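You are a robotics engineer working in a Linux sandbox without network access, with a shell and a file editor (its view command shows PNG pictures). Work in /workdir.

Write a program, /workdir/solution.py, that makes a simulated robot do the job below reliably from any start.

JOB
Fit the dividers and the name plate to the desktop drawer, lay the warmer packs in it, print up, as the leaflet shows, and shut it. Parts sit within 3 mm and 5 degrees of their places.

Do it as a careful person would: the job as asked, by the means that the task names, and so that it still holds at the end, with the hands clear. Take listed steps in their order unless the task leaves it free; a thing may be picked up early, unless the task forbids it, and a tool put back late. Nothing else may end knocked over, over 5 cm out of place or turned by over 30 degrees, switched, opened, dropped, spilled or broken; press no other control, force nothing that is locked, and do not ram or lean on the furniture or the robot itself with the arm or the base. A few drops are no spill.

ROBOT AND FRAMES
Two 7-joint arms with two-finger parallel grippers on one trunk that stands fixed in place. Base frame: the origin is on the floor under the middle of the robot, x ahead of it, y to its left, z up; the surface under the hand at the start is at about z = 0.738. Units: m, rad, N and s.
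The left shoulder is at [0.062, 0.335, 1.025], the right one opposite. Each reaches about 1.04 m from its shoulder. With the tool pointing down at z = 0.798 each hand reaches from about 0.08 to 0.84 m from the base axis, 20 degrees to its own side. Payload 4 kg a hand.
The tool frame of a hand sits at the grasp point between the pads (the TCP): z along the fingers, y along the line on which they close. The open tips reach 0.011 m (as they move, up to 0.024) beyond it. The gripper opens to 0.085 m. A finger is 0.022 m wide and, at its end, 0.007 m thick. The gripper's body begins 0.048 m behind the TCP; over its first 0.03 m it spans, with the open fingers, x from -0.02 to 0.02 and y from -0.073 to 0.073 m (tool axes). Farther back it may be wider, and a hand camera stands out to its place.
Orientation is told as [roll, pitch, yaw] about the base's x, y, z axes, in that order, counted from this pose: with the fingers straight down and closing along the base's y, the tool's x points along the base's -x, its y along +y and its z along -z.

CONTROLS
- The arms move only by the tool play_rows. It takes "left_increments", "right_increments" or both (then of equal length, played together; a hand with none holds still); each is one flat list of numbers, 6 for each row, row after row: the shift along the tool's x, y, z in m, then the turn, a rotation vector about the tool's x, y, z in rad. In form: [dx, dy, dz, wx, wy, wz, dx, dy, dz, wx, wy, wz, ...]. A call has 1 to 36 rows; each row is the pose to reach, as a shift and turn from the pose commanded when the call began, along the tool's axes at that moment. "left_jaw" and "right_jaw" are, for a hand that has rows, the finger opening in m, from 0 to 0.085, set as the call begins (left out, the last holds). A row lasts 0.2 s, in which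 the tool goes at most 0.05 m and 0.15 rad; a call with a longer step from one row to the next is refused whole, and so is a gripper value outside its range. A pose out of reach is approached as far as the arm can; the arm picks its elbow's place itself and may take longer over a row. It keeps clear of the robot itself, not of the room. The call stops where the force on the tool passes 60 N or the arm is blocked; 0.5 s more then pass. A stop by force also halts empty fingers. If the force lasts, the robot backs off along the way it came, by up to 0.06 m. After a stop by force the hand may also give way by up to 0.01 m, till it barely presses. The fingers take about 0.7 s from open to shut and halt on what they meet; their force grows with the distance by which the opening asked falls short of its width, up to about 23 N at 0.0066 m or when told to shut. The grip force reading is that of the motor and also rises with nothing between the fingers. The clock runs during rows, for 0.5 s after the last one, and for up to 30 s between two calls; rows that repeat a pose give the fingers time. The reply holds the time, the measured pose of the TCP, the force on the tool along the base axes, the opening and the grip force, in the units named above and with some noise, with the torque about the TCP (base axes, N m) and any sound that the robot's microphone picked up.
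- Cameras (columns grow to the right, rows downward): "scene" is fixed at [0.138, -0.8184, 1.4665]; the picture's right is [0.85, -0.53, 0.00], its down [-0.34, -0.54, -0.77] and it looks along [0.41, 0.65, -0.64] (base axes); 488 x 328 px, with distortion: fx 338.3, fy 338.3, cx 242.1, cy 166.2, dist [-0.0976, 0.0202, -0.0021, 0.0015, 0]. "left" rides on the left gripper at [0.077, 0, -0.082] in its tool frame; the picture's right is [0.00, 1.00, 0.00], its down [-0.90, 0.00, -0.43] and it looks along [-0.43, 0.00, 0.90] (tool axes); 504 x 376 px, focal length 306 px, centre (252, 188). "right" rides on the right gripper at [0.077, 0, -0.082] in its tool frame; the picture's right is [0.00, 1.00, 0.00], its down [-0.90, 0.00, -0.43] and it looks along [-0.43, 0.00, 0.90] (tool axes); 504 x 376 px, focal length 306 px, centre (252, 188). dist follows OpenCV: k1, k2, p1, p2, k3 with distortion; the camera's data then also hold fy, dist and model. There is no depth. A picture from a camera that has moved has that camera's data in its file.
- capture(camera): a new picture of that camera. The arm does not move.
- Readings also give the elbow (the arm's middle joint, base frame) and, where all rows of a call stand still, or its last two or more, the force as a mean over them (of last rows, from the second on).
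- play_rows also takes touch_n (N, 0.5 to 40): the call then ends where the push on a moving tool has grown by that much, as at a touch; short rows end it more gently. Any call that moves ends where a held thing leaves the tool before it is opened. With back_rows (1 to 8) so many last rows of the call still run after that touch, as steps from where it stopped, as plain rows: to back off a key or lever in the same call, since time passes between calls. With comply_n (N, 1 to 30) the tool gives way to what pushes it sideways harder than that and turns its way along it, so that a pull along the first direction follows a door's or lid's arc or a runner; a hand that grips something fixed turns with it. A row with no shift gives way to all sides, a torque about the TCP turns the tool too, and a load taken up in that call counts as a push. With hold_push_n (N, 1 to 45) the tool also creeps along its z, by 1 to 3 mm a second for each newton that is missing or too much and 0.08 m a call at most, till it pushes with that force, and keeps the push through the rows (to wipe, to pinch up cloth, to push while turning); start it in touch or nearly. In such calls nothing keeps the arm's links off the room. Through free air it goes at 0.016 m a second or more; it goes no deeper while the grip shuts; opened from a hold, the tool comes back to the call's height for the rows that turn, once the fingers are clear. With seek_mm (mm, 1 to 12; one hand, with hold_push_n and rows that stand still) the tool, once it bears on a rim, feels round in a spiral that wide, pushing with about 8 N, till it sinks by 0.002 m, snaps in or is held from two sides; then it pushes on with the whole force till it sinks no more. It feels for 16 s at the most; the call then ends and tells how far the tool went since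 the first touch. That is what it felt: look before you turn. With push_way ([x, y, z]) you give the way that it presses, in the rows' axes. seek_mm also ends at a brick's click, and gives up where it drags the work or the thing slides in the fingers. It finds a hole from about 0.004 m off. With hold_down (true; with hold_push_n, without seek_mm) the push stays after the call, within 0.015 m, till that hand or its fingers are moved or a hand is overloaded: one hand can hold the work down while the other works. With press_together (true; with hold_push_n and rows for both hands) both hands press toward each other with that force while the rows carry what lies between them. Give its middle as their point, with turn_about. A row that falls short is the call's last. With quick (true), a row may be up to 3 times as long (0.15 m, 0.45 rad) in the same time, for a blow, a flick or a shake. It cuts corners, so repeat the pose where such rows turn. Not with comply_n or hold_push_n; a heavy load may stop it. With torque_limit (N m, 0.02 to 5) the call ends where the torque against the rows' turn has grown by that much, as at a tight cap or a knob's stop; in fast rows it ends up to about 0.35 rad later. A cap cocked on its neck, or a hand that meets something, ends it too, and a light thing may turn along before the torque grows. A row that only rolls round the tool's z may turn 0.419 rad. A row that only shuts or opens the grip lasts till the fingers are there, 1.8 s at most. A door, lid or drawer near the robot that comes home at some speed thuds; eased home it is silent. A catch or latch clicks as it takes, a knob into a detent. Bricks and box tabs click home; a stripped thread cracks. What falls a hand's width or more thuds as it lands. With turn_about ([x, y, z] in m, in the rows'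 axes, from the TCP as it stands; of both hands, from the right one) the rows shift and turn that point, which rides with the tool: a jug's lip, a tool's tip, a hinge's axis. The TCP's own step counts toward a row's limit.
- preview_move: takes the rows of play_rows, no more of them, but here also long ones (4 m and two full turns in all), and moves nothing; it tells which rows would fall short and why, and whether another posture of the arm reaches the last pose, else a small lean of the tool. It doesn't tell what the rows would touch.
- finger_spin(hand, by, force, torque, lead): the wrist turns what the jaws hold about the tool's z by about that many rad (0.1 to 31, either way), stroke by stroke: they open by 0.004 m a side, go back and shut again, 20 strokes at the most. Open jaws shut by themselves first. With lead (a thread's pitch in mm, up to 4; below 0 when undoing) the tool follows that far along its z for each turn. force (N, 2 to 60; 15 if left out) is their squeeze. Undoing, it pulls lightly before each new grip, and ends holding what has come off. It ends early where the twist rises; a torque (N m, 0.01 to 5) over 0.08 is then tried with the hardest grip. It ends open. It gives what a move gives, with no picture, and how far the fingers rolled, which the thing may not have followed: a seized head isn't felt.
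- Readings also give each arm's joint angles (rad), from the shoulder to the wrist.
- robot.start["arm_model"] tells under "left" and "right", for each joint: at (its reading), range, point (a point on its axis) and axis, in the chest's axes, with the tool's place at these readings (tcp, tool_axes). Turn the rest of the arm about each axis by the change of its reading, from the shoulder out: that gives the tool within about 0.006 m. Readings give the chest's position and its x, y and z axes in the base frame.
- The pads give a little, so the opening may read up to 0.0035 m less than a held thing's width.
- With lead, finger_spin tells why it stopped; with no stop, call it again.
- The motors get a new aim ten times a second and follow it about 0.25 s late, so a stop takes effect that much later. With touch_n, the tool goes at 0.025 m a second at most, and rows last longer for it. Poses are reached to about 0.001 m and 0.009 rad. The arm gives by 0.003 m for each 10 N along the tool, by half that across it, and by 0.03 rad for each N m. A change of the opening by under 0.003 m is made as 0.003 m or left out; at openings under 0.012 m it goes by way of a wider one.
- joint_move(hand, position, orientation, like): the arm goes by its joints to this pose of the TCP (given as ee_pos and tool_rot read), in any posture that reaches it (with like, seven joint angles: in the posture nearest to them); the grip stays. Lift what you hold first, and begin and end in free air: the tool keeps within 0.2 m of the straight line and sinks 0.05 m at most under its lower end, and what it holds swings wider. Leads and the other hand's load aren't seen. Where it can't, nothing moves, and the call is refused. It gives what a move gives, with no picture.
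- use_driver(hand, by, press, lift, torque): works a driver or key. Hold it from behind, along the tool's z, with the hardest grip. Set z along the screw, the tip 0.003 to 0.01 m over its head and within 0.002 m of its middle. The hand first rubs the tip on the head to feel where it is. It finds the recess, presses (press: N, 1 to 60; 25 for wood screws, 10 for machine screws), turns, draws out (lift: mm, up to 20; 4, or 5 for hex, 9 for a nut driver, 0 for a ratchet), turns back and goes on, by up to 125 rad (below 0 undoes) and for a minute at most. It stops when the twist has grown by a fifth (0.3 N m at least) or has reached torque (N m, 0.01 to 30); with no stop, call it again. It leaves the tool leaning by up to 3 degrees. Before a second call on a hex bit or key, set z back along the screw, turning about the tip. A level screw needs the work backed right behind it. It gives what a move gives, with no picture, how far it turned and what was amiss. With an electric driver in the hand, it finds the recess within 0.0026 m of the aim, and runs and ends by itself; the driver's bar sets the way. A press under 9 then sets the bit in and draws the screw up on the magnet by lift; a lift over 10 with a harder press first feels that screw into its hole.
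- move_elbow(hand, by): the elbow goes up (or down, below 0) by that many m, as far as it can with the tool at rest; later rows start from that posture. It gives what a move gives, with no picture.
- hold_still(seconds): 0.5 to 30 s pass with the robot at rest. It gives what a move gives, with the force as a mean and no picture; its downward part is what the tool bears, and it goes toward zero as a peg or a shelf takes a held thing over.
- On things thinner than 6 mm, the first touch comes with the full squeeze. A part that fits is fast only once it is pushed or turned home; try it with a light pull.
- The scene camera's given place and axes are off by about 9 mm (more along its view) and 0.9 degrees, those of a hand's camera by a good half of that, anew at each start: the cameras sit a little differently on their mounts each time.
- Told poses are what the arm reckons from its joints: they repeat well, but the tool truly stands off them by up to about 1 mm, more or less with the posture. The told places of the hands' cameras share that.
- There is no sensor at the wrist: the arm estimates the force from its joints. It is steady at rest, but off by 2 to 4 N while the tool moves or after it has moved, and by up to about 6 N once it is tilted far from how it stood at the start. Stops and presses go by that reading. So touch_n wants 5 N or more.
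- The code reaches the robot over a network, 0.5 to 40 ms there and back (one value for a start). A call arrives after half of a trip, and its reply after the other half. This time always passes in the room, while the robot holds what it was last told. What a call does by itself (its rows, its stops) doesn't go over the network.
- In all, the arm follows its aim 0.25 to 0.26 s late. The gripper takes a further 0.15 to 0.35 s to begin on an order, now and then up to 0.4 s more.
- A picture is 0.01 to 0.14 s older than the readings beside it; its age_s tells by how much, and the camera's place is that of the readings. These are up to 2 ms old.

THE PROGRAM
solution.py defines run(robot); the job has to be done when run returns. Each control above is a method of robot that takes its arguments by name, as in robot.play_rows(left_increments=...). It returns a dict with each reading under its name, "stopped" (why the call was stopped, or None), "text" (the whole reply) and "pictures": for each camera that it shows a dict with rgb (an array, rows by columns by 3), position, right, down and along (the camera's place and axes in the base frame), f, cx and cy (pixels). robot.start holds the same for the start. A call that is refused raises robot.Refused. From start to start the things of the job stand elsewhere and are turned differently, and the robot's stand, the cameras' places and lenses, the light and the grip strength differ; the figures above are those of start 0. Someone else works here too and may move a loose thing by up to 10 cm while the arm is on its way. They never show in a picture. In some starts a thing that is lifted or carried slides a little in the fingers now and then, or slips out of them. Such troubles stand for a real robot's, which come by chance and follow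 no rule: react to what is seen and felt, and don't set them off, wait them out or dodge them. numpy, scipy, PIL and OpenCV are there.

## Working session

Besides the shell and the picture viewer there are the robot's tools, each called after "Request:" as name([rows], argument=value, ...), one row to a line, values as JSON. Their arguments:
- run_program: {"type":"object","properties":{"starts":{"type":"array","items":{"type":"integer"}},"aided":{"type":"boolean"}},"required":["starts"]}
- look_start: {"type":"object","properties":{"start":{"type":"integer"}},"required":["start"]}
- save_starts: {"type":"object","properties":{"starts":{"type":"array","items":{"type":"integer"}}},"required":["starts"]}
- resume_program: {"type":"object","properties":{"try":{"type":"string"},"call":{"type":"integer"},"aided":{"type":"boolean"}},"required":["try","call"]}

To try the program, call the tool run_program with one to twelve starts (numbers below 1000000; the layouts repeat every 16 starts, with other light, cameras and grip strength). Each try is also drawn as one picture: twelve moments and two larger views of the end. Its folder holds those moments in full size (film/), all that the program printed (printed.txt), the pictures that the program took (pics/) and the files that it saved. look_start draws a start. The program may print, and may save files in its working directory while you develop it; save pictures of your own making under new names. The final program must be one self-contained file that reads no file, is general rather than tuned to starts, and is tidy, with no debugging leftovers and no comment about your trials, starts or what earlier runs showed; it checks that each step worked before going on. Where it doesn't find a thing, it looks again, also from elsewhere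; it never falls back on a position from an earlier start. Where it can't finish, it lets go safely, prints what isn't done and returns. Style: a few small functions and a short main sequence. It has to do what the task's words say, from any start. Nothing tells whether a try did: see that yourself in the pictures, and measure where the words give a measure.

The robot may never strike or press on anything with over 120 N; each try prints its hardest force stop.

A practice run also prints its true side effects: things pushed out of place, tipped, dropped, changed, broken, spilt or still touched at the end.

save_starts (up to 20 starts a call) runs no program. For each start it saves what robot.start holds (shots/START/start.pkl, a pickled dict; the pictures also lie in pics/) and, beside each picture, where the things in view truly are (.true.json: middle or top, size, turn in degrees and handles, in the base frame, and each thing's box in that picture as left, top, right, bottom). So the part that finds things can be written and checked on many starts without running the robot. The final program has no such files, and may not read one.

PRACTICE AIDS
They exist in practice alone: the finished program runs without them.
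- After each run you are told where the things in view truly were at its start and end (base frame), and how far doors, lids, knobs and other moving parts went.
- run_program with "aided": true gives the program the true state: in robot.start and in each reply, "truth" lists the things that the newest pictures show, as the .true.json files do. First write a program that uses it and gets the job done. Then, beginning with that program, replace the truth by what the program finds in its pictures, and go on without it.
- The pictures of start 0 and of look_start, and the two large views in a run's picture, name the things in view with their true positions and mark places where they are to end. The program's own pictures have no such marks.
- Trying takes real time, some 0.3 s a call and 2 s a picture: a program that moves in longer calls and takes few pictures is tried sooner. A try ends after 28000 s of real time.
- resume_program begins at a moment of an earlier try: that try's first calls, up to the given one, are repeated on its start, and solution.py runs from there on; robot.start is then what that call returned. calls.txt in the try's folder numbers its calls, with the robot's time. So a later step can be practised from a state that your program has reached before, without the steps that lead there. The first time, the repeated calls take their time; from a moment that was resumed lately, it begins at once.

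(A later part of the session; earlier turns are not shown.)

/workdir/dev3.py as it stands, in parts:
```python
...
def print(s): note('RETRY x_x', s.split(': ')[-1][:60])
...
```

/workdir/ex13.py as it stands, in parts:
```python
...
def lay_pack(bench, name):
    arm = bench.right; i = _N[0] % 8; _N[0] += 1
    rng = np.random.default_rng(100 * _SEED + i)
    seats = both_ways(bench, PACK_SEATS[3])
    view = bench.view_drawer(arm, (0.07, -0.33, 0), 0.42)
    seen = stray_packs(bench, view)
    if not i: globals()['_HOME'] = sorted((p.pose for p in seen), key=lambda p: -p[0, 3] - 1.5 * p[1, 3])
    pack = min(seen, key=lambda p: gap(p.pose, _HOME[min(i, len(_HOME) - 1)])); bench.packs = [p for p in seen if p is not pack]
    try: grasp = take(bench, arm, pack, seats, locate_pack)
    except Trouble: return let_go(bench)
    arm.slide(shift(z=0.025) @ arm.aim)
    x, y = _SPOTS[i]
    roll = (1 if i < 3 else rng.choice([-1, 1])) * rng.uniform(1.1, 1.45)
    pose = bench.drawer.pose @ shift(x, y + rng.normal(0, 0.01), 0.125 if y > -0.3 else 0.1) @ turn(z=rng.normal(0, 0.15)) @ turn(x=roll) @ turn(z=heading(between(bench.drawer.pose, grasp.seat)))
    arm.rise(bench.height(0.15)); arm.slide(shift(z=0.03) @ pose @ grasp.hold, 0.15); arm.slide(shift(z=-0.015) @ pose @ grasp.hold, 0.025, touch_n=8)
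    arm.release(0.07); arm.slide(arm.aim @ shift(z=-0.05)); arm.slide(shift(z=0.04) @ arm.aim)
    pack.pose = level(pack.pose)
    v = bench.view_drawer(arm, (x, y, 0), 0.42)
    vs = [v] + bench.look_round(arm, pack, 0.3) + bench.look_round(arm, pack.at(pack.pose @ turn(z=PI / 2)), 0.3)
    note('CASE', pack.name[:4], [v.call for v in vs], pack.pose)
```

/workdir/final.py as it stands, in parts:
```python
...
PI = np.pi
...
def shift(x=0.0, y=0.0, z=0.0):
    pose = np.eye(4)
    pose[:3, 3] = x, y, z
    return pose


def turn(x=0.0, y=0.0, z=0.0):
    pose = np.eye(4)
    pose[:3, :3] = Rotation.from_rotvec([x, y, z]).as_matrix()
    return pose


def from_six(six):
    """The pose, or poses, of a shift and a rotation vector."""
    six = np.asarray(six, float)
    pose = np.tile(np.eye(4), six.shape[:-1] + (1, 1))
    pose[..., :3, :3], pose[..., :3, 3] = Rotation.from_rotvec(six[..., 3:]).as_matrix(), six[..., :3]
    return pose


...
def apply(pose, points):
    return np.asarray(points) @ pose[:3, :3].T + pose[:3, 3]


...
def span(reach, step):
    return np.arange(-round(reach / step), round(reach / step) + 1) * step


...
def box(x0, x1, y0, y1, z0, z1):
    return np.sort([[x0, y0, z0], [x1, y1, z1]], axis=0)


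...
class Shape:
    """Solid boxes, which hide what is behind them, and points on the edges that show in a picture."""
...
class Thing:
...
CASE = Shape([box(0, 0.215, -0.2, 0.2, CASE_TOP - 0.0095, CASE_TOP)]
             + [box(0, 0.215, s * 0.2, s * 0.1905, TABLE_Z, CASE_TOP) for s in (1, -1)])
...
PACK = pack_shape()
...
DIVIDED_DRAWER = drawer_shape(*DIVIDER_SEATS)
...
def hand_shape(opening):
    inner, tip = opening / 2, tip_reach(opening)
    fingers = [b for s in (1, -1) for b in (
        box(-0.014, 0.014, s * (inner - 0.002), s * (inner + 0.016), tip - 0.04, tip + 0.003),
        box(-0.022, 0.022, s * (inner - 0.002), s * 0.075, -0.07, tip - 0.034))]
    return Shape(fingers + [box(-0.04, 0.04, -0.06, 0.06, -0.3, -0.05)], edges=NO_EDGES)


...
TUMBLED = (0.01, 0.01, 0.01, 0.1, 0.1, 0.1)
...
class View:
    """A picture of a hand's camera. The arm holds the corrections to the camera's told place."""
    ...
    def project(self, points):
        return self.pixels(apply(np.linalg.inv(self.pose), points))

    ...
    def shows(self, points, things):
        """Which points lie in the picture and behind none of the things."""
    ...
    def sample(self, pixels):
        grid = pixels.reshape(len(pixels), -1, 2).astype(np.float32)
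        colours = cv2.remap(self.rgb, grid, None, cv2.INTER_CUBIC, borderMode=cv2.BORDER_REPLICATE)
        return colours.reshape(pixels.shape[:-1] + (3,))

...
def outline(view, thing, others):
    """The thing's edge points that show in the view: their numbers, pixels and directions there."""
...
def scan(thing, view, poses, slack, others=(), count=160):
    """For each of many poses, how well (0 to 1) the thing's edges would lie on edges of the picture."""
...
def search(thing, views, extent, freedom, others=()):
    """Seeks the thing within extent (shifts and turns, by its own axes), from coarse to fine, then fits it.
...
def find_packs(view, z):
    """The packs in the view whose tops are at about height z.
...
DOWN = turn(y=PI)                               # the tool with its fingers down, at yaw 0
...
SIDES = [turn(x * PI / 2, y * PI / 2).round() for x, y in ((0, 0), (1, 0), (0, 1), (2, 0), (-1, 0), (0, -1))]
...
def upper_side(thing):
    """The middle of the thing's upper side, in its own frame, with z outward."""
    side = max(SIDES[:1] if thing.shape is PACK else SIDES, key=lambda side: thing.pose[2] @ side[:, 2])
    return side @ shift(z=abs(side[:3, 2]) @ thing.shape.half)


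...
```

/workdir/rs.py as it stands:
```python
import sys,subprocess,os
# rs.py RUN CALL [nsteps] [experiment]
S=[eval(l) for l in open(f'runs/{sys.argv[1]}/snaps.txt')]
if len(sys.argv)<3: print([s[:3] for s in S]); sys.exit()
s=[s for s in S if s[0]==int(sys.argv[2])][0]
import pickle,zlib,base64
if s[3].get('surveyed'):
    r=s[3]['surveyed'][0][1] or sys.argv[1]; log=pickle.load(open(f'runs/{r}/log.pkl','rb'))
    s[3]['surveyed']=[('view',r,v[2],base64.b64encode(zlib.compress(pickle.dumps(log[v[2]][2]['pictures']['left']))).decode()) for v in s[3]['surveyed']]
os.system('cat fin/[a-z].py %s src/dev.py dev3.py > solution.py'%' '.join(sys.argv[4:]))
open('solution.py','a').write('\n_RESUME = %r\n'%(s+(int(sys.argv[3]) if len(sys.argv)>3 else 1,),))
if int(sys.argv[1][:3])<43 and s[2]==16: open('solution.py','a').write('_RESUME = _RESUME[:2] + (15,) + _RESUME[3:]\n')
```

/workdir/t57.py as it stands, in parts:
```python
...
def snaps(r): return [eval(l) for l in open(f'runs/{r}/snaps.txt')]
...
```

View /workdir/my/d1.png

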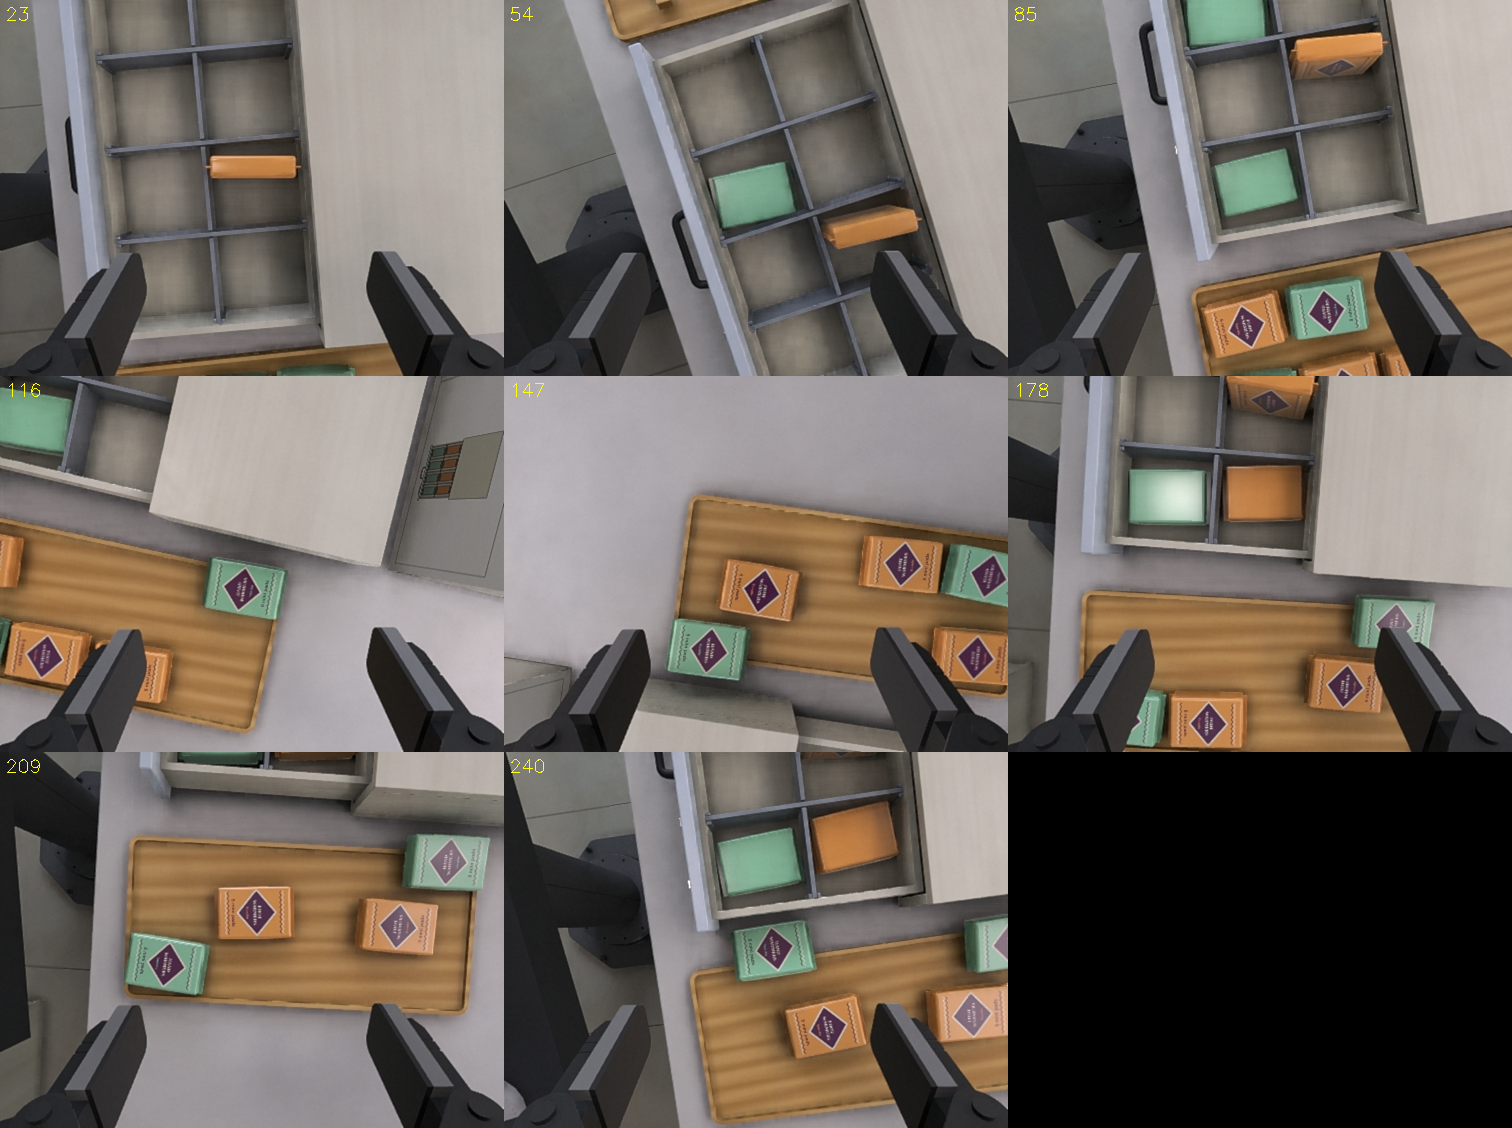

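```bash
cd /workdir && sed -i 's/roll = (1 if i < 3 else rng.choice(\[-1, 1\])) \* rng.uniform(1.1, 1.45)/roll = _ROLLS[i]/; s/0.125 if y > -0.3 else 0.1/0.115 if y > -0.3 else 0.08/' ex13.py && cat > cfg.py <<'E'
_SEED=3
_SPOTS = [(0.045, 0.045), (-0.045, 0.0), (0.22, -0.22), (0.16, -0.37), (0.05, -0.195), (-0.06, -0.2), (0.04, -0.36), (-0.06, -0.36)]
_ROLLS = [1.3, 1.5, 1.6, 1.65, 1.5, 1.7, 1.7, 1.55]
E
python rs.py 040_start72 255 8 ex13.py cfg.py
```

```text
(no output)
```

Request:
resume_program(try="040_start72", call=255, aided=true)

```text
start 72: the program ran to its end; ended at 910 s after 251 calls; force stops 0; side effects: hand pack was dropped, not set down; foot pack was dropped, not set down; foot pack was dropped, not set down; foot pack was dropped, not set down; picture: runs/060_start72/film.png
truly, at the start (base frame, m): long divider middle [0.576, 0.434, 0.762], turned 10.0 degrees; short divider middle [0.491, 0.454, 0.762], turned 10.0 degrees; short divider middle [0.485, 0.488, 0.762], turned 10.0 degrees; short divider middle [0.479, 0.523, 0.762], turned 10.0 degrees; name plate middle [0.629, 0.535, 0.764], turned -80.0 degrees; foot warmer pack middle [0.531, -0.14, 0.756], turned -76.0 degrees; foot warmer pack middle [0.637, -0.209, 0.756], turned -77.0 degrees; foot warmer pack middle [0.728, -0.192, 0.756], turned 104.0 degrees; foot warmer pack middle [0.802, -0.089, 0.756], turned -75.0 degrees; hand warmer pack middle [0.547, -0.226, 0.756], turned -83.0 degrees; hand warmer pack middle [0.621, -0.123, 0.756], turned 99.0 degrees; hand warmer pack middle [0.712, -0.106, 0.756], turned -82.0 degrees; hand warmer pack middle [0.818, -0.175, 0.756], turned -81.0 degrees; desktop drawer middle [0.544, 0.153, 0.768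], slid to 0.1795 (shut 0.0, open 0.2); divider tray middle [0.566, 0.493, 0.749], turned -80.0 degrees; desktop drawer unit middle [0.76, 0.198, 0.776], turned -78.0 degrees
truly, at the end (base frame, m): long divider middle [0.544, 0.146, 0.773], turned -77.0 degrees; short divider middle [0.524, 0.233, 0.773], turned 13.0 degrees; short divider middle [0.544, 0.145, 0.773], turned 13.0 degrees; short divider middle [0.564, 0.058, 0.773], turned 13.0 degrees; name plate middle [0.629, 0.535, 0.764], turned -80.0 degrees; foot warmer pack middle [0.676, -0.196, 0.756], turned -87.0 degrees; foot warmer pack middle [0.526, 0.002, 0.779], turned -118.0 degrees; foot warmer pack middle [0.762, -0.168, 0.756], turned 91.0 degrees; foot warmer pack middle [0.581, 0.207, 0.767], turned -85.0 degrees; hand warmer pack middle [0.561, -0.173, 0.756], turned -75.0 degrees; hand warmer pack middle [0.622, 0.022, 0.778], turned 125.0 degrees; hand warmer pack middle [0.782, -0.062, 0.759], turned -69.0 degrees; hand warmer pack middle [0.487, 0.179, 0.767], turned -81.0 degrees; warmer tray middle [0.674, -0.157, 0.745], turned -79.0 degrees; divider tray middle [0.566, 0.493, 0.749], turned -80.0 degrees; desktop drawer middle [0.509, 0.137, 0.768], slid to 0.2 (shut 0.0, open 0.2)
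truly, parts that move: desktop drawer slides from 0 (shut) to 200 (open) mm: 179.5 at the start, 179.5 to 200 on the way, 200 at the end
```

```bash
cd /workdir && sed -i 's/_SEED=3/_SEED=4/' cfg.py; python rs.py 040_start71 179 8 ex13.py cfg.py
```

```text
(no output)
```

Request:
resume_program(try="040_start71", call=179, aided=true)

```text
start 71: the program ran to its end; ended at 670 s after 226 calls; force stops 0; side effects: none; picture: runs/061_start71/film.png
truly, at the start (base frame, m): long divider middle [0.586, 0.401, 0.766], turned 11.0 degrees; short divider middle [0.501, 0.42, 0.766], turned 11.0 degrees; short divider middle [0.495, 0.455, 0.766], turned 11.0 degrees; short divider middle [0.489, 0.489, 0.766], turned 11.0 degrees; name plate middle [0.639, 0.502, 0.768], turned -79.0 degrees; foot warmer pack middle [0.504, -0.173, 0.76], turned -82.0 degrees; foot warmer pack middle [0.604, -0.251, 0.76], turned -83.0 degrees; foot warmer pack middle [0.696, -0.243, 0.76], turned 98.0 degrees; foot warmer pack middle [0.779, -0.146, 0.76], turned -81.0 degrees; hand warmer pack middle [0.513, -0.26, 0.76], turned -89.0 degrees; hand warmer pack middle [0.596, -0.164, 0.76], turned 93.0 degrees; hand warmer pack middle [0.687, -0.155, 0.76], turned -88.0 degrees; hand warmer pack middle [0.787, -0.234, 0.76], turned -87.0 degrees; desktop drawer middle [0.555, 0.117, 0.771], slid to 0.1762 (shut 0.0, open 0.2); warmer tray middle [0.646, -0.203, 0.749], turned -85.0 degrees; divider tray middle [0.575, 0.459, 0.753], turned -79.0 degrees
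truly, at the end (base frame, m): long divider middle [0.566, 0.119, 0.777], turned -84.0 degrees; short divider middle [0.557, 0.208, 0.777], turned 6.0 degrees; short divider middle [0.566, 0.119, 0.777], turned 6.0 degrees; short divider middle [0.576, 0.03, 0.777], turned 6.0 degrees; name plate middle [0.639, 0.502, 0.768], turned -80.0 degrees; foot warmer pack middle [0.605, -0.251, 0.76], turned -82.0 degrees; foot warmer pack middle [0.613, 0.157, 0.771], turned 97.0 degrees; hand warmer pack middle [0.524, -0.203, 0.771], turned -82.0 degrees; hand warmer pack middle [0.655, -0.192, 0.76], turned -104.0 degrees; hand warmer pack middle [0.726, -0.155, 0.76], turned -110.0 degrees; hand warmer pack middle [0.882, -0.113, 0.754], turned 97.0 degrees; divider tray middle [0.575, 0.46, 0.753], turned -80.0 degrees; warmer tray middle [0.646, -0.203, 0.749], turned -85.0 degrees; desktop drawer middle [0.531, 0.115, 0.771], slid to 0.1999 (shut 0.0, open 0.2)
truly, parts that move: desktop drawer slides from 0 (shut) to 200 (open) mm: 176.2 at the start, 176.2 to 200 on the way, 199.9 at the end
```

```bash
cd /workdir && cat > t91.py <<'E'
import pickle,re,glob,sys,numpy as np,cv2
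from final import *
from PIL import Image
class A: pass
def load(r):
    log=pickle.load(open(r+'/log.pkl','rb')); S=eval(open(r+'/snaps.txt').readline())[3]
    a=A(); a.base=np.array(S['right']['base'][1]); a.mount=np.array(S['right']['mount'][1]); a.side='right'
    def view(c):
        rep=log[c][2]; rd=next(l[2] for l in log[c::-1] if 'right_ee_pos' in l[2]); ro,pi,ya=rd['right_tool_rot']
        tool=a.base@shift(*rd['right_ee_pos'])@turn(z=ya)@turn(y=pi)@turn(x=ro)@DOWN
        v=View(rep['pictures']['right'],a,{'right':Thing('hand',hand_shape(rd['right_opening']),tool)}); v.truth=rep.get('truth'); v.call=c
        return v
    return log,view,Thing('drawer',DIVIDED_DRAWER,np.array(S['drawer'][3][1])),Thing('case',CASE,np.array(S['case'][3][1]))
def cases(r):
    for l in open(r+'/notes.txt'):
        m=re.match(r'\d+ CASE (\w+) (\[.*?\]) \[(.*)\]',l)
        if m: yield m[1]+' warmer pack',eval(m[2]),from_six(np.array(m[3].split(),float)/1000)
if __name__=='__main__':
  T=[]
  for r in sorted(glob.glob('runs/06[01]_*')):
    log,view,dr,case=load(r)
    for name,calls,pose in cases(r):
        v=view(calls[-5]); t=min((t for t in v.truth if t['name']==name),key=lambda t:np.linalg.norm(t['centre'][:2]-pose[:2,3]))
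        print(r,calls[-5],name[:4],np.round(apply(np.linalg.inv(dr.pose),t['centre']),3),t['tilt'])
        T.append(cv2.resize(np.clip(v.rgb,0,255).astype(np.uint8),None,fx=.7,fy=.7))
  while len(T)%4: T.append(T[0]*0)
  Image.fromarray(np.vstack([np.hstack(T[i:i+4]) for i in range(0,len(T),4)])).save('my/d1.png')
E
python t91.py
```

```text
runs/060_start72 23 foot [0.049 0.051 0.011] 0
runs/060_start72 54 hand [-0.067  0.037  0.011] 0
runs/060_start72 85 hand [ 0.174 -0.26   0.003] 6
runs/060_start72 116 foot [ 0.13 -0.36 -0.  ] 0
runs/060_start72 147 hand [ 0.034 -0.145  0.022] 19
runs/060_start72 178 foot [-0.064 -0.145  0.023] 31
runs/060_start72 211 foot [ 0.043 -0.369 -0.   ] 0
runs/060_start72 243 hand [-0.065 -0.323 -0.   ] 0
runs/061_start71 23 foot [0.05  0.034 0.011] 180
runs/061_start71 83 hand [ 0.291 -0.261 -0.006] 0
runs/061_start71 114 hand [ 0.125 -0.301  0.   ] 0
runs/061_start71 166 foot [-0.003 -0.305  0.009] 25
runs/061_start71 215 hand [-0.074 -0.316  0.011] 20
```

View /workdir/my/d1.png

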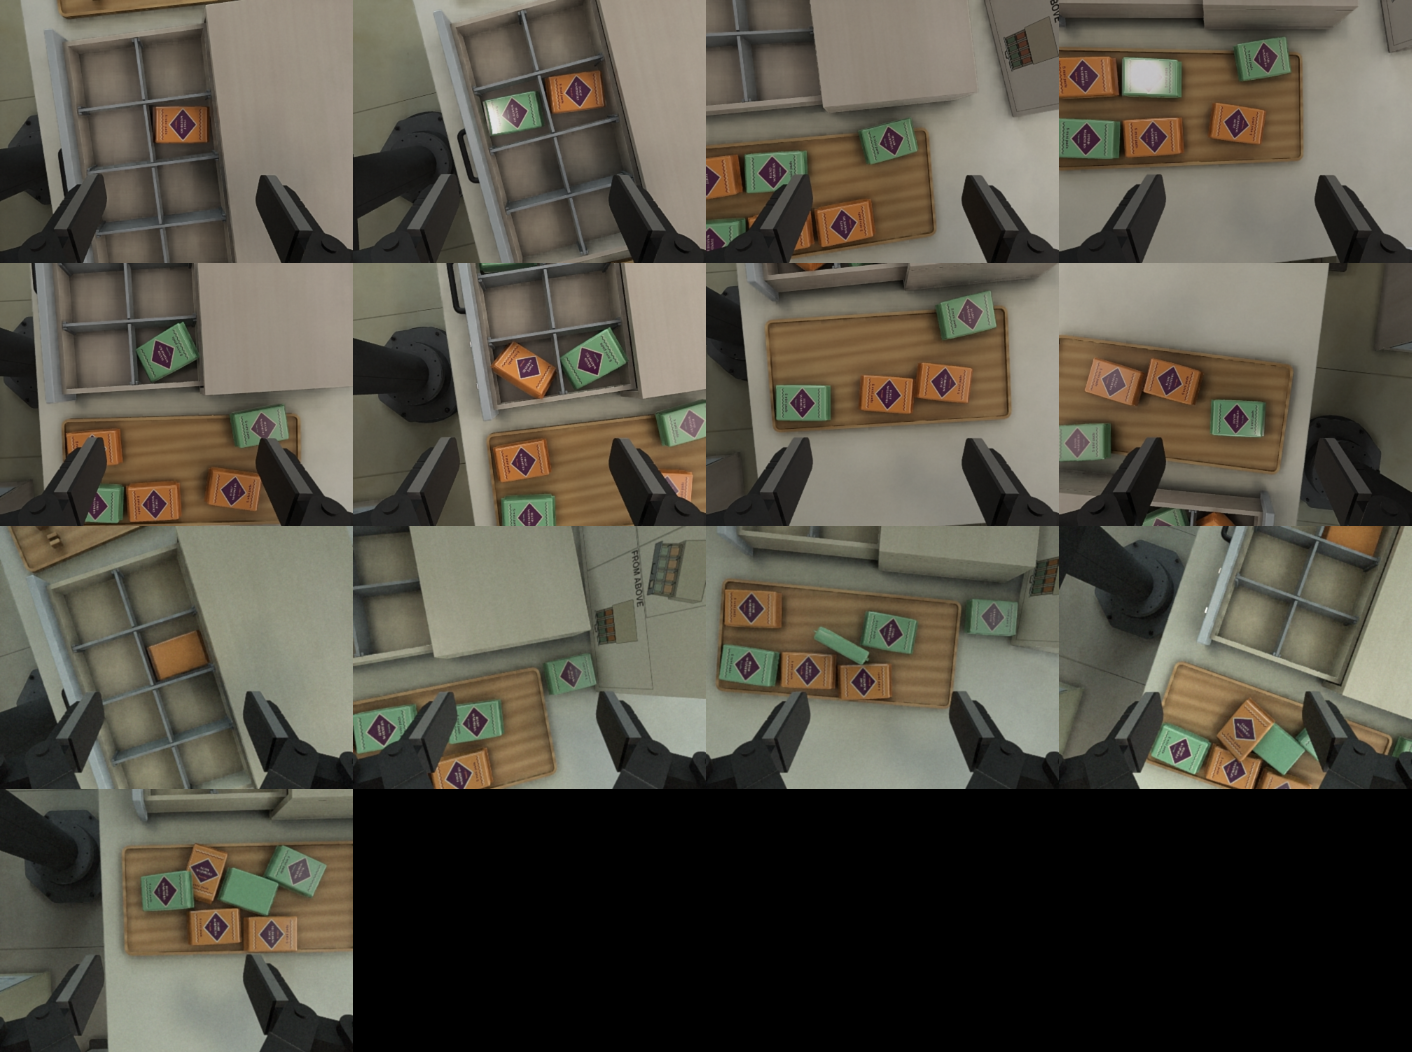

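```bash
cd /workdir && cat > t92.py <<'E'
from t91 import *
import time
from multiprocessing import Pool
H=(0.043,0.028,0.01)
BLANK=Shape([box(-H[0],H[0],-H[1],H[1],-H[2],H[2])],step=0.002)
def wrapper_colour(pack, view):
    spots = [(x, y, PACK.half[2]) for x in (-0.016, -0.012, 0.016, 0.02) for y in (-0.02, -0.016, 0.016, 0.02)]
    return np.median(view.sample(view.project(apply(pack.pose, spots))), 0)
def wrapping(view, colour, packs):
    off = np.log((view.rgb + 8) / (colour + 8)) @ np.array([[12, -12, 0], [2.5, 2.5, -5], [1, 1, 1]]).T
    like = np.float32(np.exp(-0.5 * (off ** 2).sum(2)))
    for pack in packs:
        cv2.fillConvexPoly(like, cv2.convexHull(np.int32(view.project(apply(pack.pose, 1.05 * BLANK.points)))), 0)
    return like
def job(r):
    log,view,dr,case=load(r); out=[]; cols=collections.defaultdict(list)
    C=[i for i,l in enumerate(log) if l[0]=='capture' and 'right' in l[2]['pictures'] and 'view_drawer' in l[3] and 'lay_pack' in l[3] and 'look_over' not in l[3]]
    for c in C[:16]:
        v=view(c); z=dr.pose[2,3]+0.012; seen=find_packs(v,z)
        for p in seen: cols[p.name].append(wrapper_colour(p,v))
        out.append((r,c,[(p.name,p.pose) for p in seen],{k:np.median(x,0) for k,x in cols.items()}))
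    return out
if __name__=='__main__':
    with Pool(2) as P: R=sum(P.map(job,sorted(glob.glob('runs/05[34589]_*')+glob.glob('runs/06[01]_*'))),[])
    pickle.dump(R,open('my/wide.pkl','wb')); print(len(R))
E
sed -i "s/S=eval(open(r+'\/snaps.txt').readline())\[3\]/S=[s for s in map(eval,open(r+'\/snaps.txt')) if s[2]>=7][0][3]/" t91.py
cat > t93.py <<'E'
from t92 import *
R=pickle.load(open('my/wide.pkl','rb')); last=None; P=[];N=[]
for r,c,seen,cols in R:
    if r!=last: log,view,dr,case=load(r); last=r
    v=view(c); z=dr.pose[2,3]+0.02; packs=[Thing(n,PACK,p) for n,p in seen]
    for name,col in cols.items():
        like=wrapping(v,col,packs); b=cv2.GaussianBlur(like,(0,0),7)-0.5*cv2.GaussianBlur(like,(0,0),30)
        _,m,_,px=cv2.minMaxLoc(b)
        T=[t for t in v.truth if t['name']==name and t['tilt']>40 and v.shows(np.array([t['centre']]),v.hands.values())[0]]
        near=[t for t in v.truth if t['name']==name and np.linalg.norm(v.project(np.array(t['centre']))-px)<32]
        hit=any(t['tilt']>40 for t in near)
        if T: P.append((r[5:8],c,name[0],round(m,2),'hit' if hit else 'MISS',[t['tilt'] for t in T]))
        elif not hit: N.append((round(m,2),r[5:8],c,name[0],'pack' if near else ''))
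print(P); print(len(N),sorted(N,reverse=True)[:40])
E
OMP_NUM_THREADS=1 python t92.py && python t93.py
```

```text
93
[('053', 4, 'f', 0.43, 'MISS', [50]), ('054', 113, 'f', 0.36, 'hit', [44]), ('054', 143, 'f', 0.61, 'hit', [44]), ('054', 147, 'f', 0.56, 'hit', [44]), ('054', 152, 'f', 0.3, 'hit', [44]), ('055', 111, 'f', 0.61, 'hit', [163]), ('055', 113, 'f', 0.7, 'hit', [163]), ('055', 143, 'f', 0.73, 'hit', [163]), ('055', 145, 'f', 0.49, 'hit', [163]), ('055', 147, 'f', 0.64, 'hit', [163]), ('055', 149, 'f', 0.64, 'hit', [163]), ('055', 151, 'f', 0.67, 'hit', [163]), ('055', 153, 'f', 0.71, 'hit', [163]), ('055', 156, 'f', 0.74, 'hit', [163]), ('055', 158, 'f', 0.5, 'hit', [163]), ('055', 160, 'f', 0.67, 'hit', [163]), ('058', 83, 'f', 0.8, 'hit', [166]), ('058', 110, 'f', 0.79, 'hit', [166]), ('058', 137, 'f', 0.8, 'hit', [180, 166]), ('058', 151, 'f', 0.79, 'hit', [180, 170]), ('058', 165, 'f', 0.78, 'hit', [180, 170]), ('058', 180, 'f', 0.8, 'hit', [180, 170]), ('058', 194, 'f', 0.76, 'hit', [180, 170]), ('058', 209, 'f', 0.67, 'hit', [180, 170]), ('058', 223, 'f', 0.69, 'hit', [180, 170]), ('058', 237, 'f', 0.69, 'hit', [180, 170]), ('059', 19, 'f', 0.62, 'hit', [90]), ('059', 33, 'f', 0.39, 'MISS', [90]), ('059', 50, 'h', 0.76, 'hit', [180]), ('059', 50, 'f', 0.66, 'hit', [90]), ('059', 64, 'f', 0.68, 'hit', [90]), ('059', 81, 'h', 0.83, 'hit', [180, 180]), ('059', 81, 'f', 0.66, 'hit', [90]), ('059', 95, 'f', 0.42, 'MISS', [90]), ('059', 126, 'f', 0.7, 'hit', [90]), ('059', 157, 'f', 0.45, 'MISS', [90]), ('059', 174, 'h', 0.81, 'hit', [180, 180]), ('059', 174, 'f', 0.79, 'hit', [180, 90]), ('059', 188, 'f', 0.79, 'hit', [180, 90]), ('059', 205, 'h', 0.83, 'hit', [180]), ('059', 205, 'f', 0.77, 'hit', [180]), ('059', 219, 'f', 0.78, 'hit', [180, 90]), ('059',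 236, 'h', 0.75, 'hit', [180, 180]), ('059', 236, 'f', 0.78, 'hit', [180, 90]), ('061', 19, 'f', 0.8, 'hit', [180]), ('061', 110, 'h', 0.61, 'hit', [90]), ('061', 124, 'h', 0.61, 'hit', [90]), ('061', 145, 'h', 0.77, 'hit', [180]), ('061', 162, 'f', 0.82, 'hit', [180]), ('061', 162, 'h', 0.72, 'hit', [180]), ('061', 176, 'h', 0.78, 'hit', [180]), ('061', 193, 'h', 0.73, 'hit', [180]), ('061', 211, 'h', 0.69, 'hit', [180]), ('061', 225, 'h', 0.72, 'hit', [180])]
124 [(0.7, '053', 35, 'h', 'pack'), (0.6, '055', 24, 'h', 'pack'), (0.6, '054', 225, 'h', 'pack'), (0.6, '054', 185, 'h', 'pack'), (0.56, '060', 19, 'h', 'pack'), (0.56, '059', 19, 'h', 'pack'), (0.55, '054', 23, 'h', 'pack'), (0.54, '061', 19, 'h', 'pack'), (0.53, '055', 153, 'h', 'pack'), (0.52, '055', 160, 'h', 'pack'), (0.52, '055', 147, 'h', 'pack'), (0.51, '060', 19, 'f', 'pack'), (0.51, '059', 143, 'h', 'pack'), (0.51, '054', 75, 'f', 'pack'), (0.51, '054', 23, 'f', 'pack'), (0.5, '061', 110, 'f', 'pack'), (0.49, '055', 149, 'h', 'pack'), (0.49, '055', 73, 'h', 'pack'), (0.49, '055', 73, 'f', 'pack'), (0.48, '059', 143, 'f', 'pack'), (0.47, '060', 112, 'h', 'pack'), (0.43, '060', 112, 'f', 'pack'), (0.4, '054', 145, 'h', 'pack'), (0.39, '053', 35, 'f', 'pack'), (0.37, '059', 112, 'f', ''), (0.32, '061', 176, 'f', 'pack'), (0.28, '060', 143, 'h', 'pack'), (0.27, '061', 2, 'f', 'pack'), (0.27, '060', 239, 'h', 'pack'), (0.26, '054', 254, 'h', 'pack'), (0.25, '055', 90, 'f', ''), (0.23, '055', 24, 'f', 'pack'), (0.22, '060', 174, 'h', 'pack'), (0.22, '060', 174, 'f', 'pack'), (0.22, '055', 52, 'f', ''), (0.2, '059', 2, 'f', ''), (0.19, '058', 56, 'h', 'pack'), (0.18, '061', 225, 'f', ''), (0.18, '054', 225, 'f', 'pack'), (0.17, '058', 56, 'f', '')]
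```

```bash
cd /workdir && cat > t94.py <<'E'
from t92 import *
import t92
def tpose(t): return shift(*t['centre'])@turn(z=np.radians(t['yaw']+90))
def triples(r):
    log,view,dr,case=load(r)
    C=[i for i,l in enumerate(log) if l[0]=='capture' and 'look_round' in l[3] and 'right' in l[2]['pictures']]
    cols=[x for x in pickle.load(open('my/wide.pkl','rb')) if x[0]==r][-1][3]; rng=np.random.default_rng(0)
    for k in range(0,len(C)-2,3):
        vs=[view(c) for c in C[k:k+3]]; T=[t for t in vs[1].truth if 'pack' in t['name']]
        for t in T:
            c=np.array([t['centre']])
            if all(v.shows(c,v.hands.values())[0] for v in vs) and np.linalg.norm(vs[1].project(c[0])-vs[1].centre)<110 and (t['tilt']>30 or rng.random()<0.2):
                yield (r[5:8],C[k]),[view(c) for c in C[k:k+3]],t,cols[t['name']],[Thing('p',PACK,tpose(o)@(turn(z=PI/2)@turn(x=PI/2) if o['tilt']==90 else np.eye(4))) for o in T if o is not t],[dr,case],shift(*(c[0,:2]+rng.normal(0,0.007,2)),dr.pose[2,3]+0.015)
def study(views,colour,packs,known,start):
    likes=[wrapping(v,colour,packs) for v in views]
    for v,l in zip(views,likes): v.edges=v.edges*cv2.dilate(l,np.ones((7,7)))**0.3
    finds=[]
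    for side in SIDES[:3]:
        found=Thing('x',BLANK,start@side); axes=abs(side[:3,:3])
        search(found,views,np.r_[(0.02,0.02,0.035)@axes,(0.6,0.6,PI/2)@axes],TUMBLED)
        share=search(found,views,(0.006,0.006,0.006,0.2,0.15,0.1),TUMBLED,known+packs)
        finds.append((share+np.mean([scan(found,v,found.pose[None],1,known+packs)[0] for v in views]),share,found))
    m,share,found=max(finds,key=lambda f:f[0])
    return found,share,m,likes
def plain(found,views,likes):
    top=apply(found.pose@upper_side(found),[(x,y,0) for x in span(0.006,0.003) for y in span(0.006,0.003)])
    return np.round([cv2.remap(l,np.float32(v.project(top))[None],None,cv2.INTER_LINEAR).mean() for v,l in zip(views,likes)],2)
def draw(found,views,txt):
    T=[]
    for v in views:
        im=cv2.resize(np.clip(v.rgb,0,255).astype(np.uint8),None,fx=1,fy=1)
        for p in outline(v,found,[])[1]: im[int(p[1]+.5),int(p[0]+.5)]=(0,0,255)
        T.append(cv2.getRectSubPix(im,(125,125),tuple(map(float,np.clip(v.project(found.pose[:3,3]),0,[503,375])))))
    return cv2.putText(np.hstack(T),txt,(2,12),0,.45,(255,255,0))
def job(r):
    out=[]
    for key,views,t,col,packs,known,start in triples(r):
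        t0=time.process_time(); found,share,m,likes=study(views,col,packs,known,start)
        e=np.linalg.norm(found.pose[:3,3]-t['centre'])*1e3; tl=np.degrees(np.arccos(abs(found.pose[2,2])))
        out.append((t['tilt'],'%s %s tilt %d/%.0f err %.1f share %.2f m %.2f plain %s %.0fs'%(key,t['name'][0],t['tilt'],tl,e,share,m,plain(found,views,likes),time.process_time()-t0),draw(found,views,'%s %d'%key),e))
    return out
def main():
    with Pool(2) as P: R=sorted(sum(P.map(job,sorted(glob.glob('runs/05[3489]_*')+glob.glob('runs/06[1]_*')),1),[]),key=lambda x:-x[0])
    for x in R: print(x[1])
    T=[x[2] for x in sorted(R,key=lambda x:-x[3]-100*(x[0]>30))][:24]
    Image.fromarray(np.vstack([np.hstack(T[i:i+4]) for i in range(0,len(T),4)])).save('my/d1.png')
if __name__=='__main__': main()
E
OMP_NUM_THREADS=1 python t94.py
```

```text
('058', 125) f tilt 180/39 err 23.2 share 0.70 m 1.23 plain [0.69 0.65 0.71] 5s
('058', 131) f tilt 180/10 err 14.0 share 0.72 m 1.40 plain [0.49 0.64 0.64] 5s
('059', 52) h tilt 180/3 err 5.6 share 0.74 m 1.50 plain [0.97 0.98 0.95] 5s
('059', 58) h tilt 180/9 err 8.1 share 0.75 m 1.55 plain [0.93 0.81 0.72] 6s
('059', 83) h tilt 180/5 err 7.0 share 0.61 m 1.35 plain [0.97 0.94 0.95] 5s
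('059', 89) h tilt 180/11 err 8.9 share 0.82 m 1.63 plain [0.98 0.91 0.75] 6s
('059', 176) f tilt 180/7 err 6.5 share 0.78 m 1.47 plain [0.84 0.86 0.73] 7s
('059', 182) f tilt 180/13 err 7.7 share 0.89 m 1.58 plain [0.84 0.89 0.1 ] 5s
('059', 182) h tilt 180/12 err 9.4 share 0.85 m 1.56 plain [0.07 0.31 0.98] 5s
('059', 238) h tilt 180/8 err 6.3 share 0.77 m 1.48 plain [0.93 0.86 0.93] 6s
('059', 244) h tilt 180/13 err 7.6 share 0.79 m 1.54 plain [0.94 0.03 0.79] 6s
('061', 21) f tilt 180/19 err 6.8 share 0.76 m 1.41 plain [0.89 0.89 0.84] 5s
('061', 27) f tilt 180/9 err 8.0 share 0.87 m 1.59 plain [0.91 0.79 0.94] 5s
('058', 71) f tilt 166/25 err 9.2 share 0.70 m 1.35 plain [0.6  0.65 0.6 ] 6s
('058', 77) f tilt 166/17 err 6.8 share 0.72 m 1.29 plain [0.43 0.5  0.75] 5s
('059', 21) f tilt 90/89 err 5.2 share 0.77 m 1.40 plain [0.96 0.96 0.96] 6s
('059', 27) f tilt 90/84 err 14.6 share 0.75 m 1.44 plain [0.91 0.95 0.71] 6s
('061', 112) h tilt 90/89 err 20.5 share 0.60 m 1.08 plain [0.73 0.92 0.16] 5s
('061', 118) h tilt 90/90 err 7.5 share 0.77 m 1.43 plain [0.77 0.85 0.77] 5s
('053', 6) f tilt 50/52 err 4.8 share 0.55 m 1.12 plain [0.26 0.25 0.21] 7s
('054', 155) f tilt 44/47 err 12.6 share 0.74 m 1.41 plain [0.73 0.97 0.94] 7s
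('059', 120) h tilt 6/23 err 16.1 share 0.70 m 1.35 plain [0.   0.   0.02] 6s
('053', 37) f tilt 0/5 err 5.0 share 0.86 m 1.53 plain [0. 0. 0.] 7s
('054', 115) f tilt 0/3 err 5.9 share 0.74 m 1.42 plain [0.01 0.01 0.  ] 6s
('054', 227) f tilt 0/1 err 6.4 share 0.81 m 1.40 plain [0. 0. 0.] 6s
('054', 227) h tilt 0/70 err 40.7 share 0.59 m 1.13 plain [0.74 0.25 0.77] 6s
('054', 328) f tilt 0/4 err 6.7 share 0.87 m 1.64 plain [0. 0. 0.] 6s
('058', 17) h tilt 0/33 err 16.7 share 0.75 m 1.42 plain [0.11 0.   0.06] 6s
('058', 71) h tilt 0/17 err 3.1 share 0.65 m 1.28 plain [0. 0. 0.] 5s
('058', 77) h tilt 0/30 err 15.6 share 0.71 m 1.37 plain [0. 0. 0.] 5s
('061', 118) f tilt 0/22 err 16.4 share 0.78 m 1.56 plain [0. 0. 0.] 5s
('061', 213) f tilt 0/25 err 10.0 share 0.62 m 1.31 plain [0. 0. 0.] 5s
```

```bash
cd /workdir && cat > t95.py <<'E'
from t94 import *
import t94
from scipy.optimize import differential_evolution
S=np.array(list(itertools.product((1,-1),repeat=3)))
HULL=np.vstack([S*(0.0445,0.027,0.001),S*(0.042,0.028,0.007),S*(0.041,0.026,0.01)])
TAU,POW=float(sys.argv[1]),float(sys.argv[2])
def silhouette(view, pose):
    hull = cv2.convexHull(np.int32(16 * view.project(apply(pose, HULL))))
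    return cv2.fillConvexPoly(np.zeros(view.size[::-1], np.uint8), hull, 1, shift=4).view(bool)
def study(views,colour,packs,known,start):
    likes=[wrapping(v,colour,packs) for v in views]; gains=[np.minimum(l**POW,2*TAU)/TAU-1 for l in likes]
    def pose(s): return start@shift(*s[:3])@turn(z=s[5])@turn(y=s[4])@turn(x=s[3])
    def misfit(s):
        p=pose(s); return -sum(g[silhouette(v,p)].sum() for v,g in zip(views,gains))
    r=differential_evolution(misfit,[(-a,a) for a in (0.04,0.04,0.05,1.8,1.6,1.8)],popsize=12,maxiter=100,seed=0,polish=False,tol=0.002)
    found=Thing('x',BLANK,pose(r.x))
    return found,np.median([g[silhouette(v,found.pose)].mean() for v,g in zip(views,gains)]),r.nfev,likes
t94.study=study
if __name__=='__main__': main()
E
OMP_NUM_THREADS=1 python t95.py 0.3 0.5
```

```text
('058', 125) f tilt 180/11 err 67.7 share 0.72 m 1944.00 plain [0.51 0.64 0.21] 1s
('058', 131) f tilt 180/16 err 65.6 share 0.68 m 1944.00 plain [0.33 0.46 0.59] 1s
('059', 52) h tilt 180/32 err 2.6 share 0.74 m 2088.00 plain [0.97 0.98 0.95] 1s
('059', 58) h tilt 180/19 err 7.0 share 0.81 m 2520.00 plain [0.93 0.82 0.45] 1s
('059', 83) h tilt 180/33 err 4.7 share 0.80 m 2016.00 plain [0.97 0.94 0.95] 1s
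('059', 89) h tilt 180/20 err 5.3 share 0.74 m 2232.00 plain [0.98 0.9  0.79] 1s
('059', 176) f tilt 180/35 err 3.8 share 0.69 m 2232.00 plain [0.84 0.85 0.74] 1s
('059', 182) f tilt 180/77 err 13.8 share 0.88 m 3168.00 plain [0.68 0.68 0.83] 1s
('059', 182) h tilt 180/89 err 42.7 share 0.74 m 3960.00 plain [0.52 0.92 0.92] 1s
('059', 238) h tilt 180/31 err 4.2 share 0.84 m 2304.00 plain [0.93 0.86 0.93] 1s
('059', 244) h tilt 180/26 err 5.3 share 0.77 m 3024.00 plain [0.93 0.02 0.81] 1s
('061', 21) f tilt 180/36 err 5.3 share 0.68 m 1944.00 plain [0.95 0.95 0.9 ] 1s
('061', 27) f tilt 180/31 err 3.6 share 0.67 m 3096.00 plain [0.91 0.76 0.94] 1s
('058', 71) f tilt 166/40 err 6.4 share 0.87 m 2448.00 plain [0.77 0.82 0.8 ] 1s
('058', 77) f tilt 166/56 err 2.2 share 0.78 m 2016.00 plain [0.67 0.8  0.71] 1s
('059', 21) f tilt 90/90 err 1.3 share 0.47 m 6480.00 plain [0.92 0.97 0.96] 2s
('059', 27) f tilt 90/88 err 0.4 share 0.82 m 6192.00 plain [0.95 0.96 0.97] 2s
('061', 112) h tilt 90/88 err 20.5 share 0.24 m 7272.00 plain [0.73 0.91 0.21] 2s
('061', 118) h tilt 90/90 err 12.6 share 0.64 m 6264.00 plain [0.79 0.7  0.87] 2s
('053', 6) f tilt 50/53 err 1.4 share 0.36 m 4608.00 plain [0.26 0.27 0.23] 2s
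('054', 155) f tilt 44/89 err 14.5 share 0.60 m 7272.00 plain [0.66 0.59 0.69] 3s
('059', 120) h tilt 6/25 err 9.9 share 0.28 m 3024.00 plain [0.   0.   0.11] 1s
('053', 37) f tilt 0/67 err 16.2 share 0.27 m 4896.00 plain [0.2  0.19 0.27] 2s
('054', 115) f tilt 0/0 err 3.4 share 0.42 m 3024.00 plain [0. 0. 0.] 1s
('054', 227) f tilt 0/81 err 35.5 share 0.01 m 7272.00 plain [0.39 0.39 0.13] 2s
('054', 227) h tilt 0/75 err 43.9 share 0.63 m 4104.00 plain [0.62 0.41 0.67] 1s
('054', 328) f tilt 0/78 err 37.3 share 0.34 m 7272.00 plain [0.52 0.53 0.17] 2s
('058', 17) h tilt 0/90 err 43.6 share 0.46 m 6120.00 plain [0.73 0.72 0.72] 2s
('058', 71) h tilt 0/17 err 3.9 share 0.35 m 2952.00 plain [0. 0. 0.] 1s
('058', 77) h tilt 0/21 err 9.2 share 0.38 m 4176.00 plain [0. 0. 0.] 1s
('061', 118) f tilt 0/15 err 10.5 share 0.39 m 2952.00 plain [0.09 0.   0.  ] 1s
('061', 213) f tilt 0/19 err 3.7 share 0.40 m 2952.00 plain [0. 0. 0.] 1s
```

View /workdir/my/d1.png

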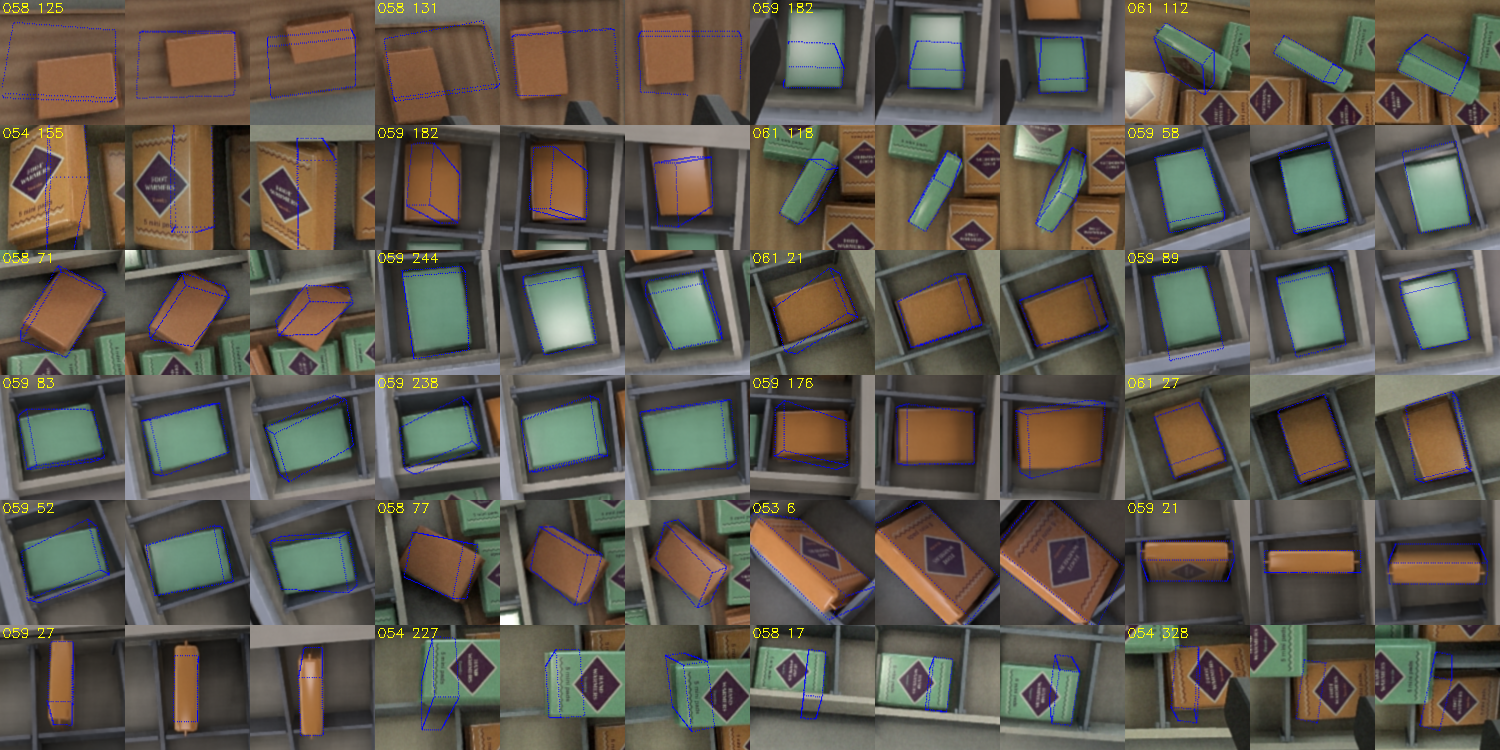

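```bash
cd /workdir && cat > t96.py <<'E'
from t94 import *
B=Shape([box(-0.04,0.04,-0.028,0.028,-0.01,0.01)],step=0.004)
T=[]
for r,cs,tl in (('runs/059_start74',(21,23,31),90),('runs/058_start67',(125,127,135),180)):
    log,view,dr,case=load(r)
    for c in cs:
        v=view(c); t=[t for t in v.truth if 'pack' in t['name'] and t['tilt']==tl][0]
        f=Thing('p',B,tpose(t)@(turn(z=PI/2)@turn(x=PI/2) if tl==90 else np.eye(4)))
        im=cv2.resize(np.clip(v.rgb*1.2,0,255).astype(np.uint8),None,fx=4,fy=4,interpolation=cv2.INTER_CUBIC)
        for p in outline(v,f,[])[1]: cv2.circle(im,tuple(int(x) for x in (p+.5)*4),1,(0,0,255),-1)
        T.append(cv2.getRectSubPix(im,(460,400),tuple(map(float,4*v.project(f.pose[:3,3])))))
Image.fromarray(np.vstack([np.hstack(T[i:i+3]) for i in (0,3)])).save('my/d1.png')
E
python t96.py
```

```text
(no output)
```

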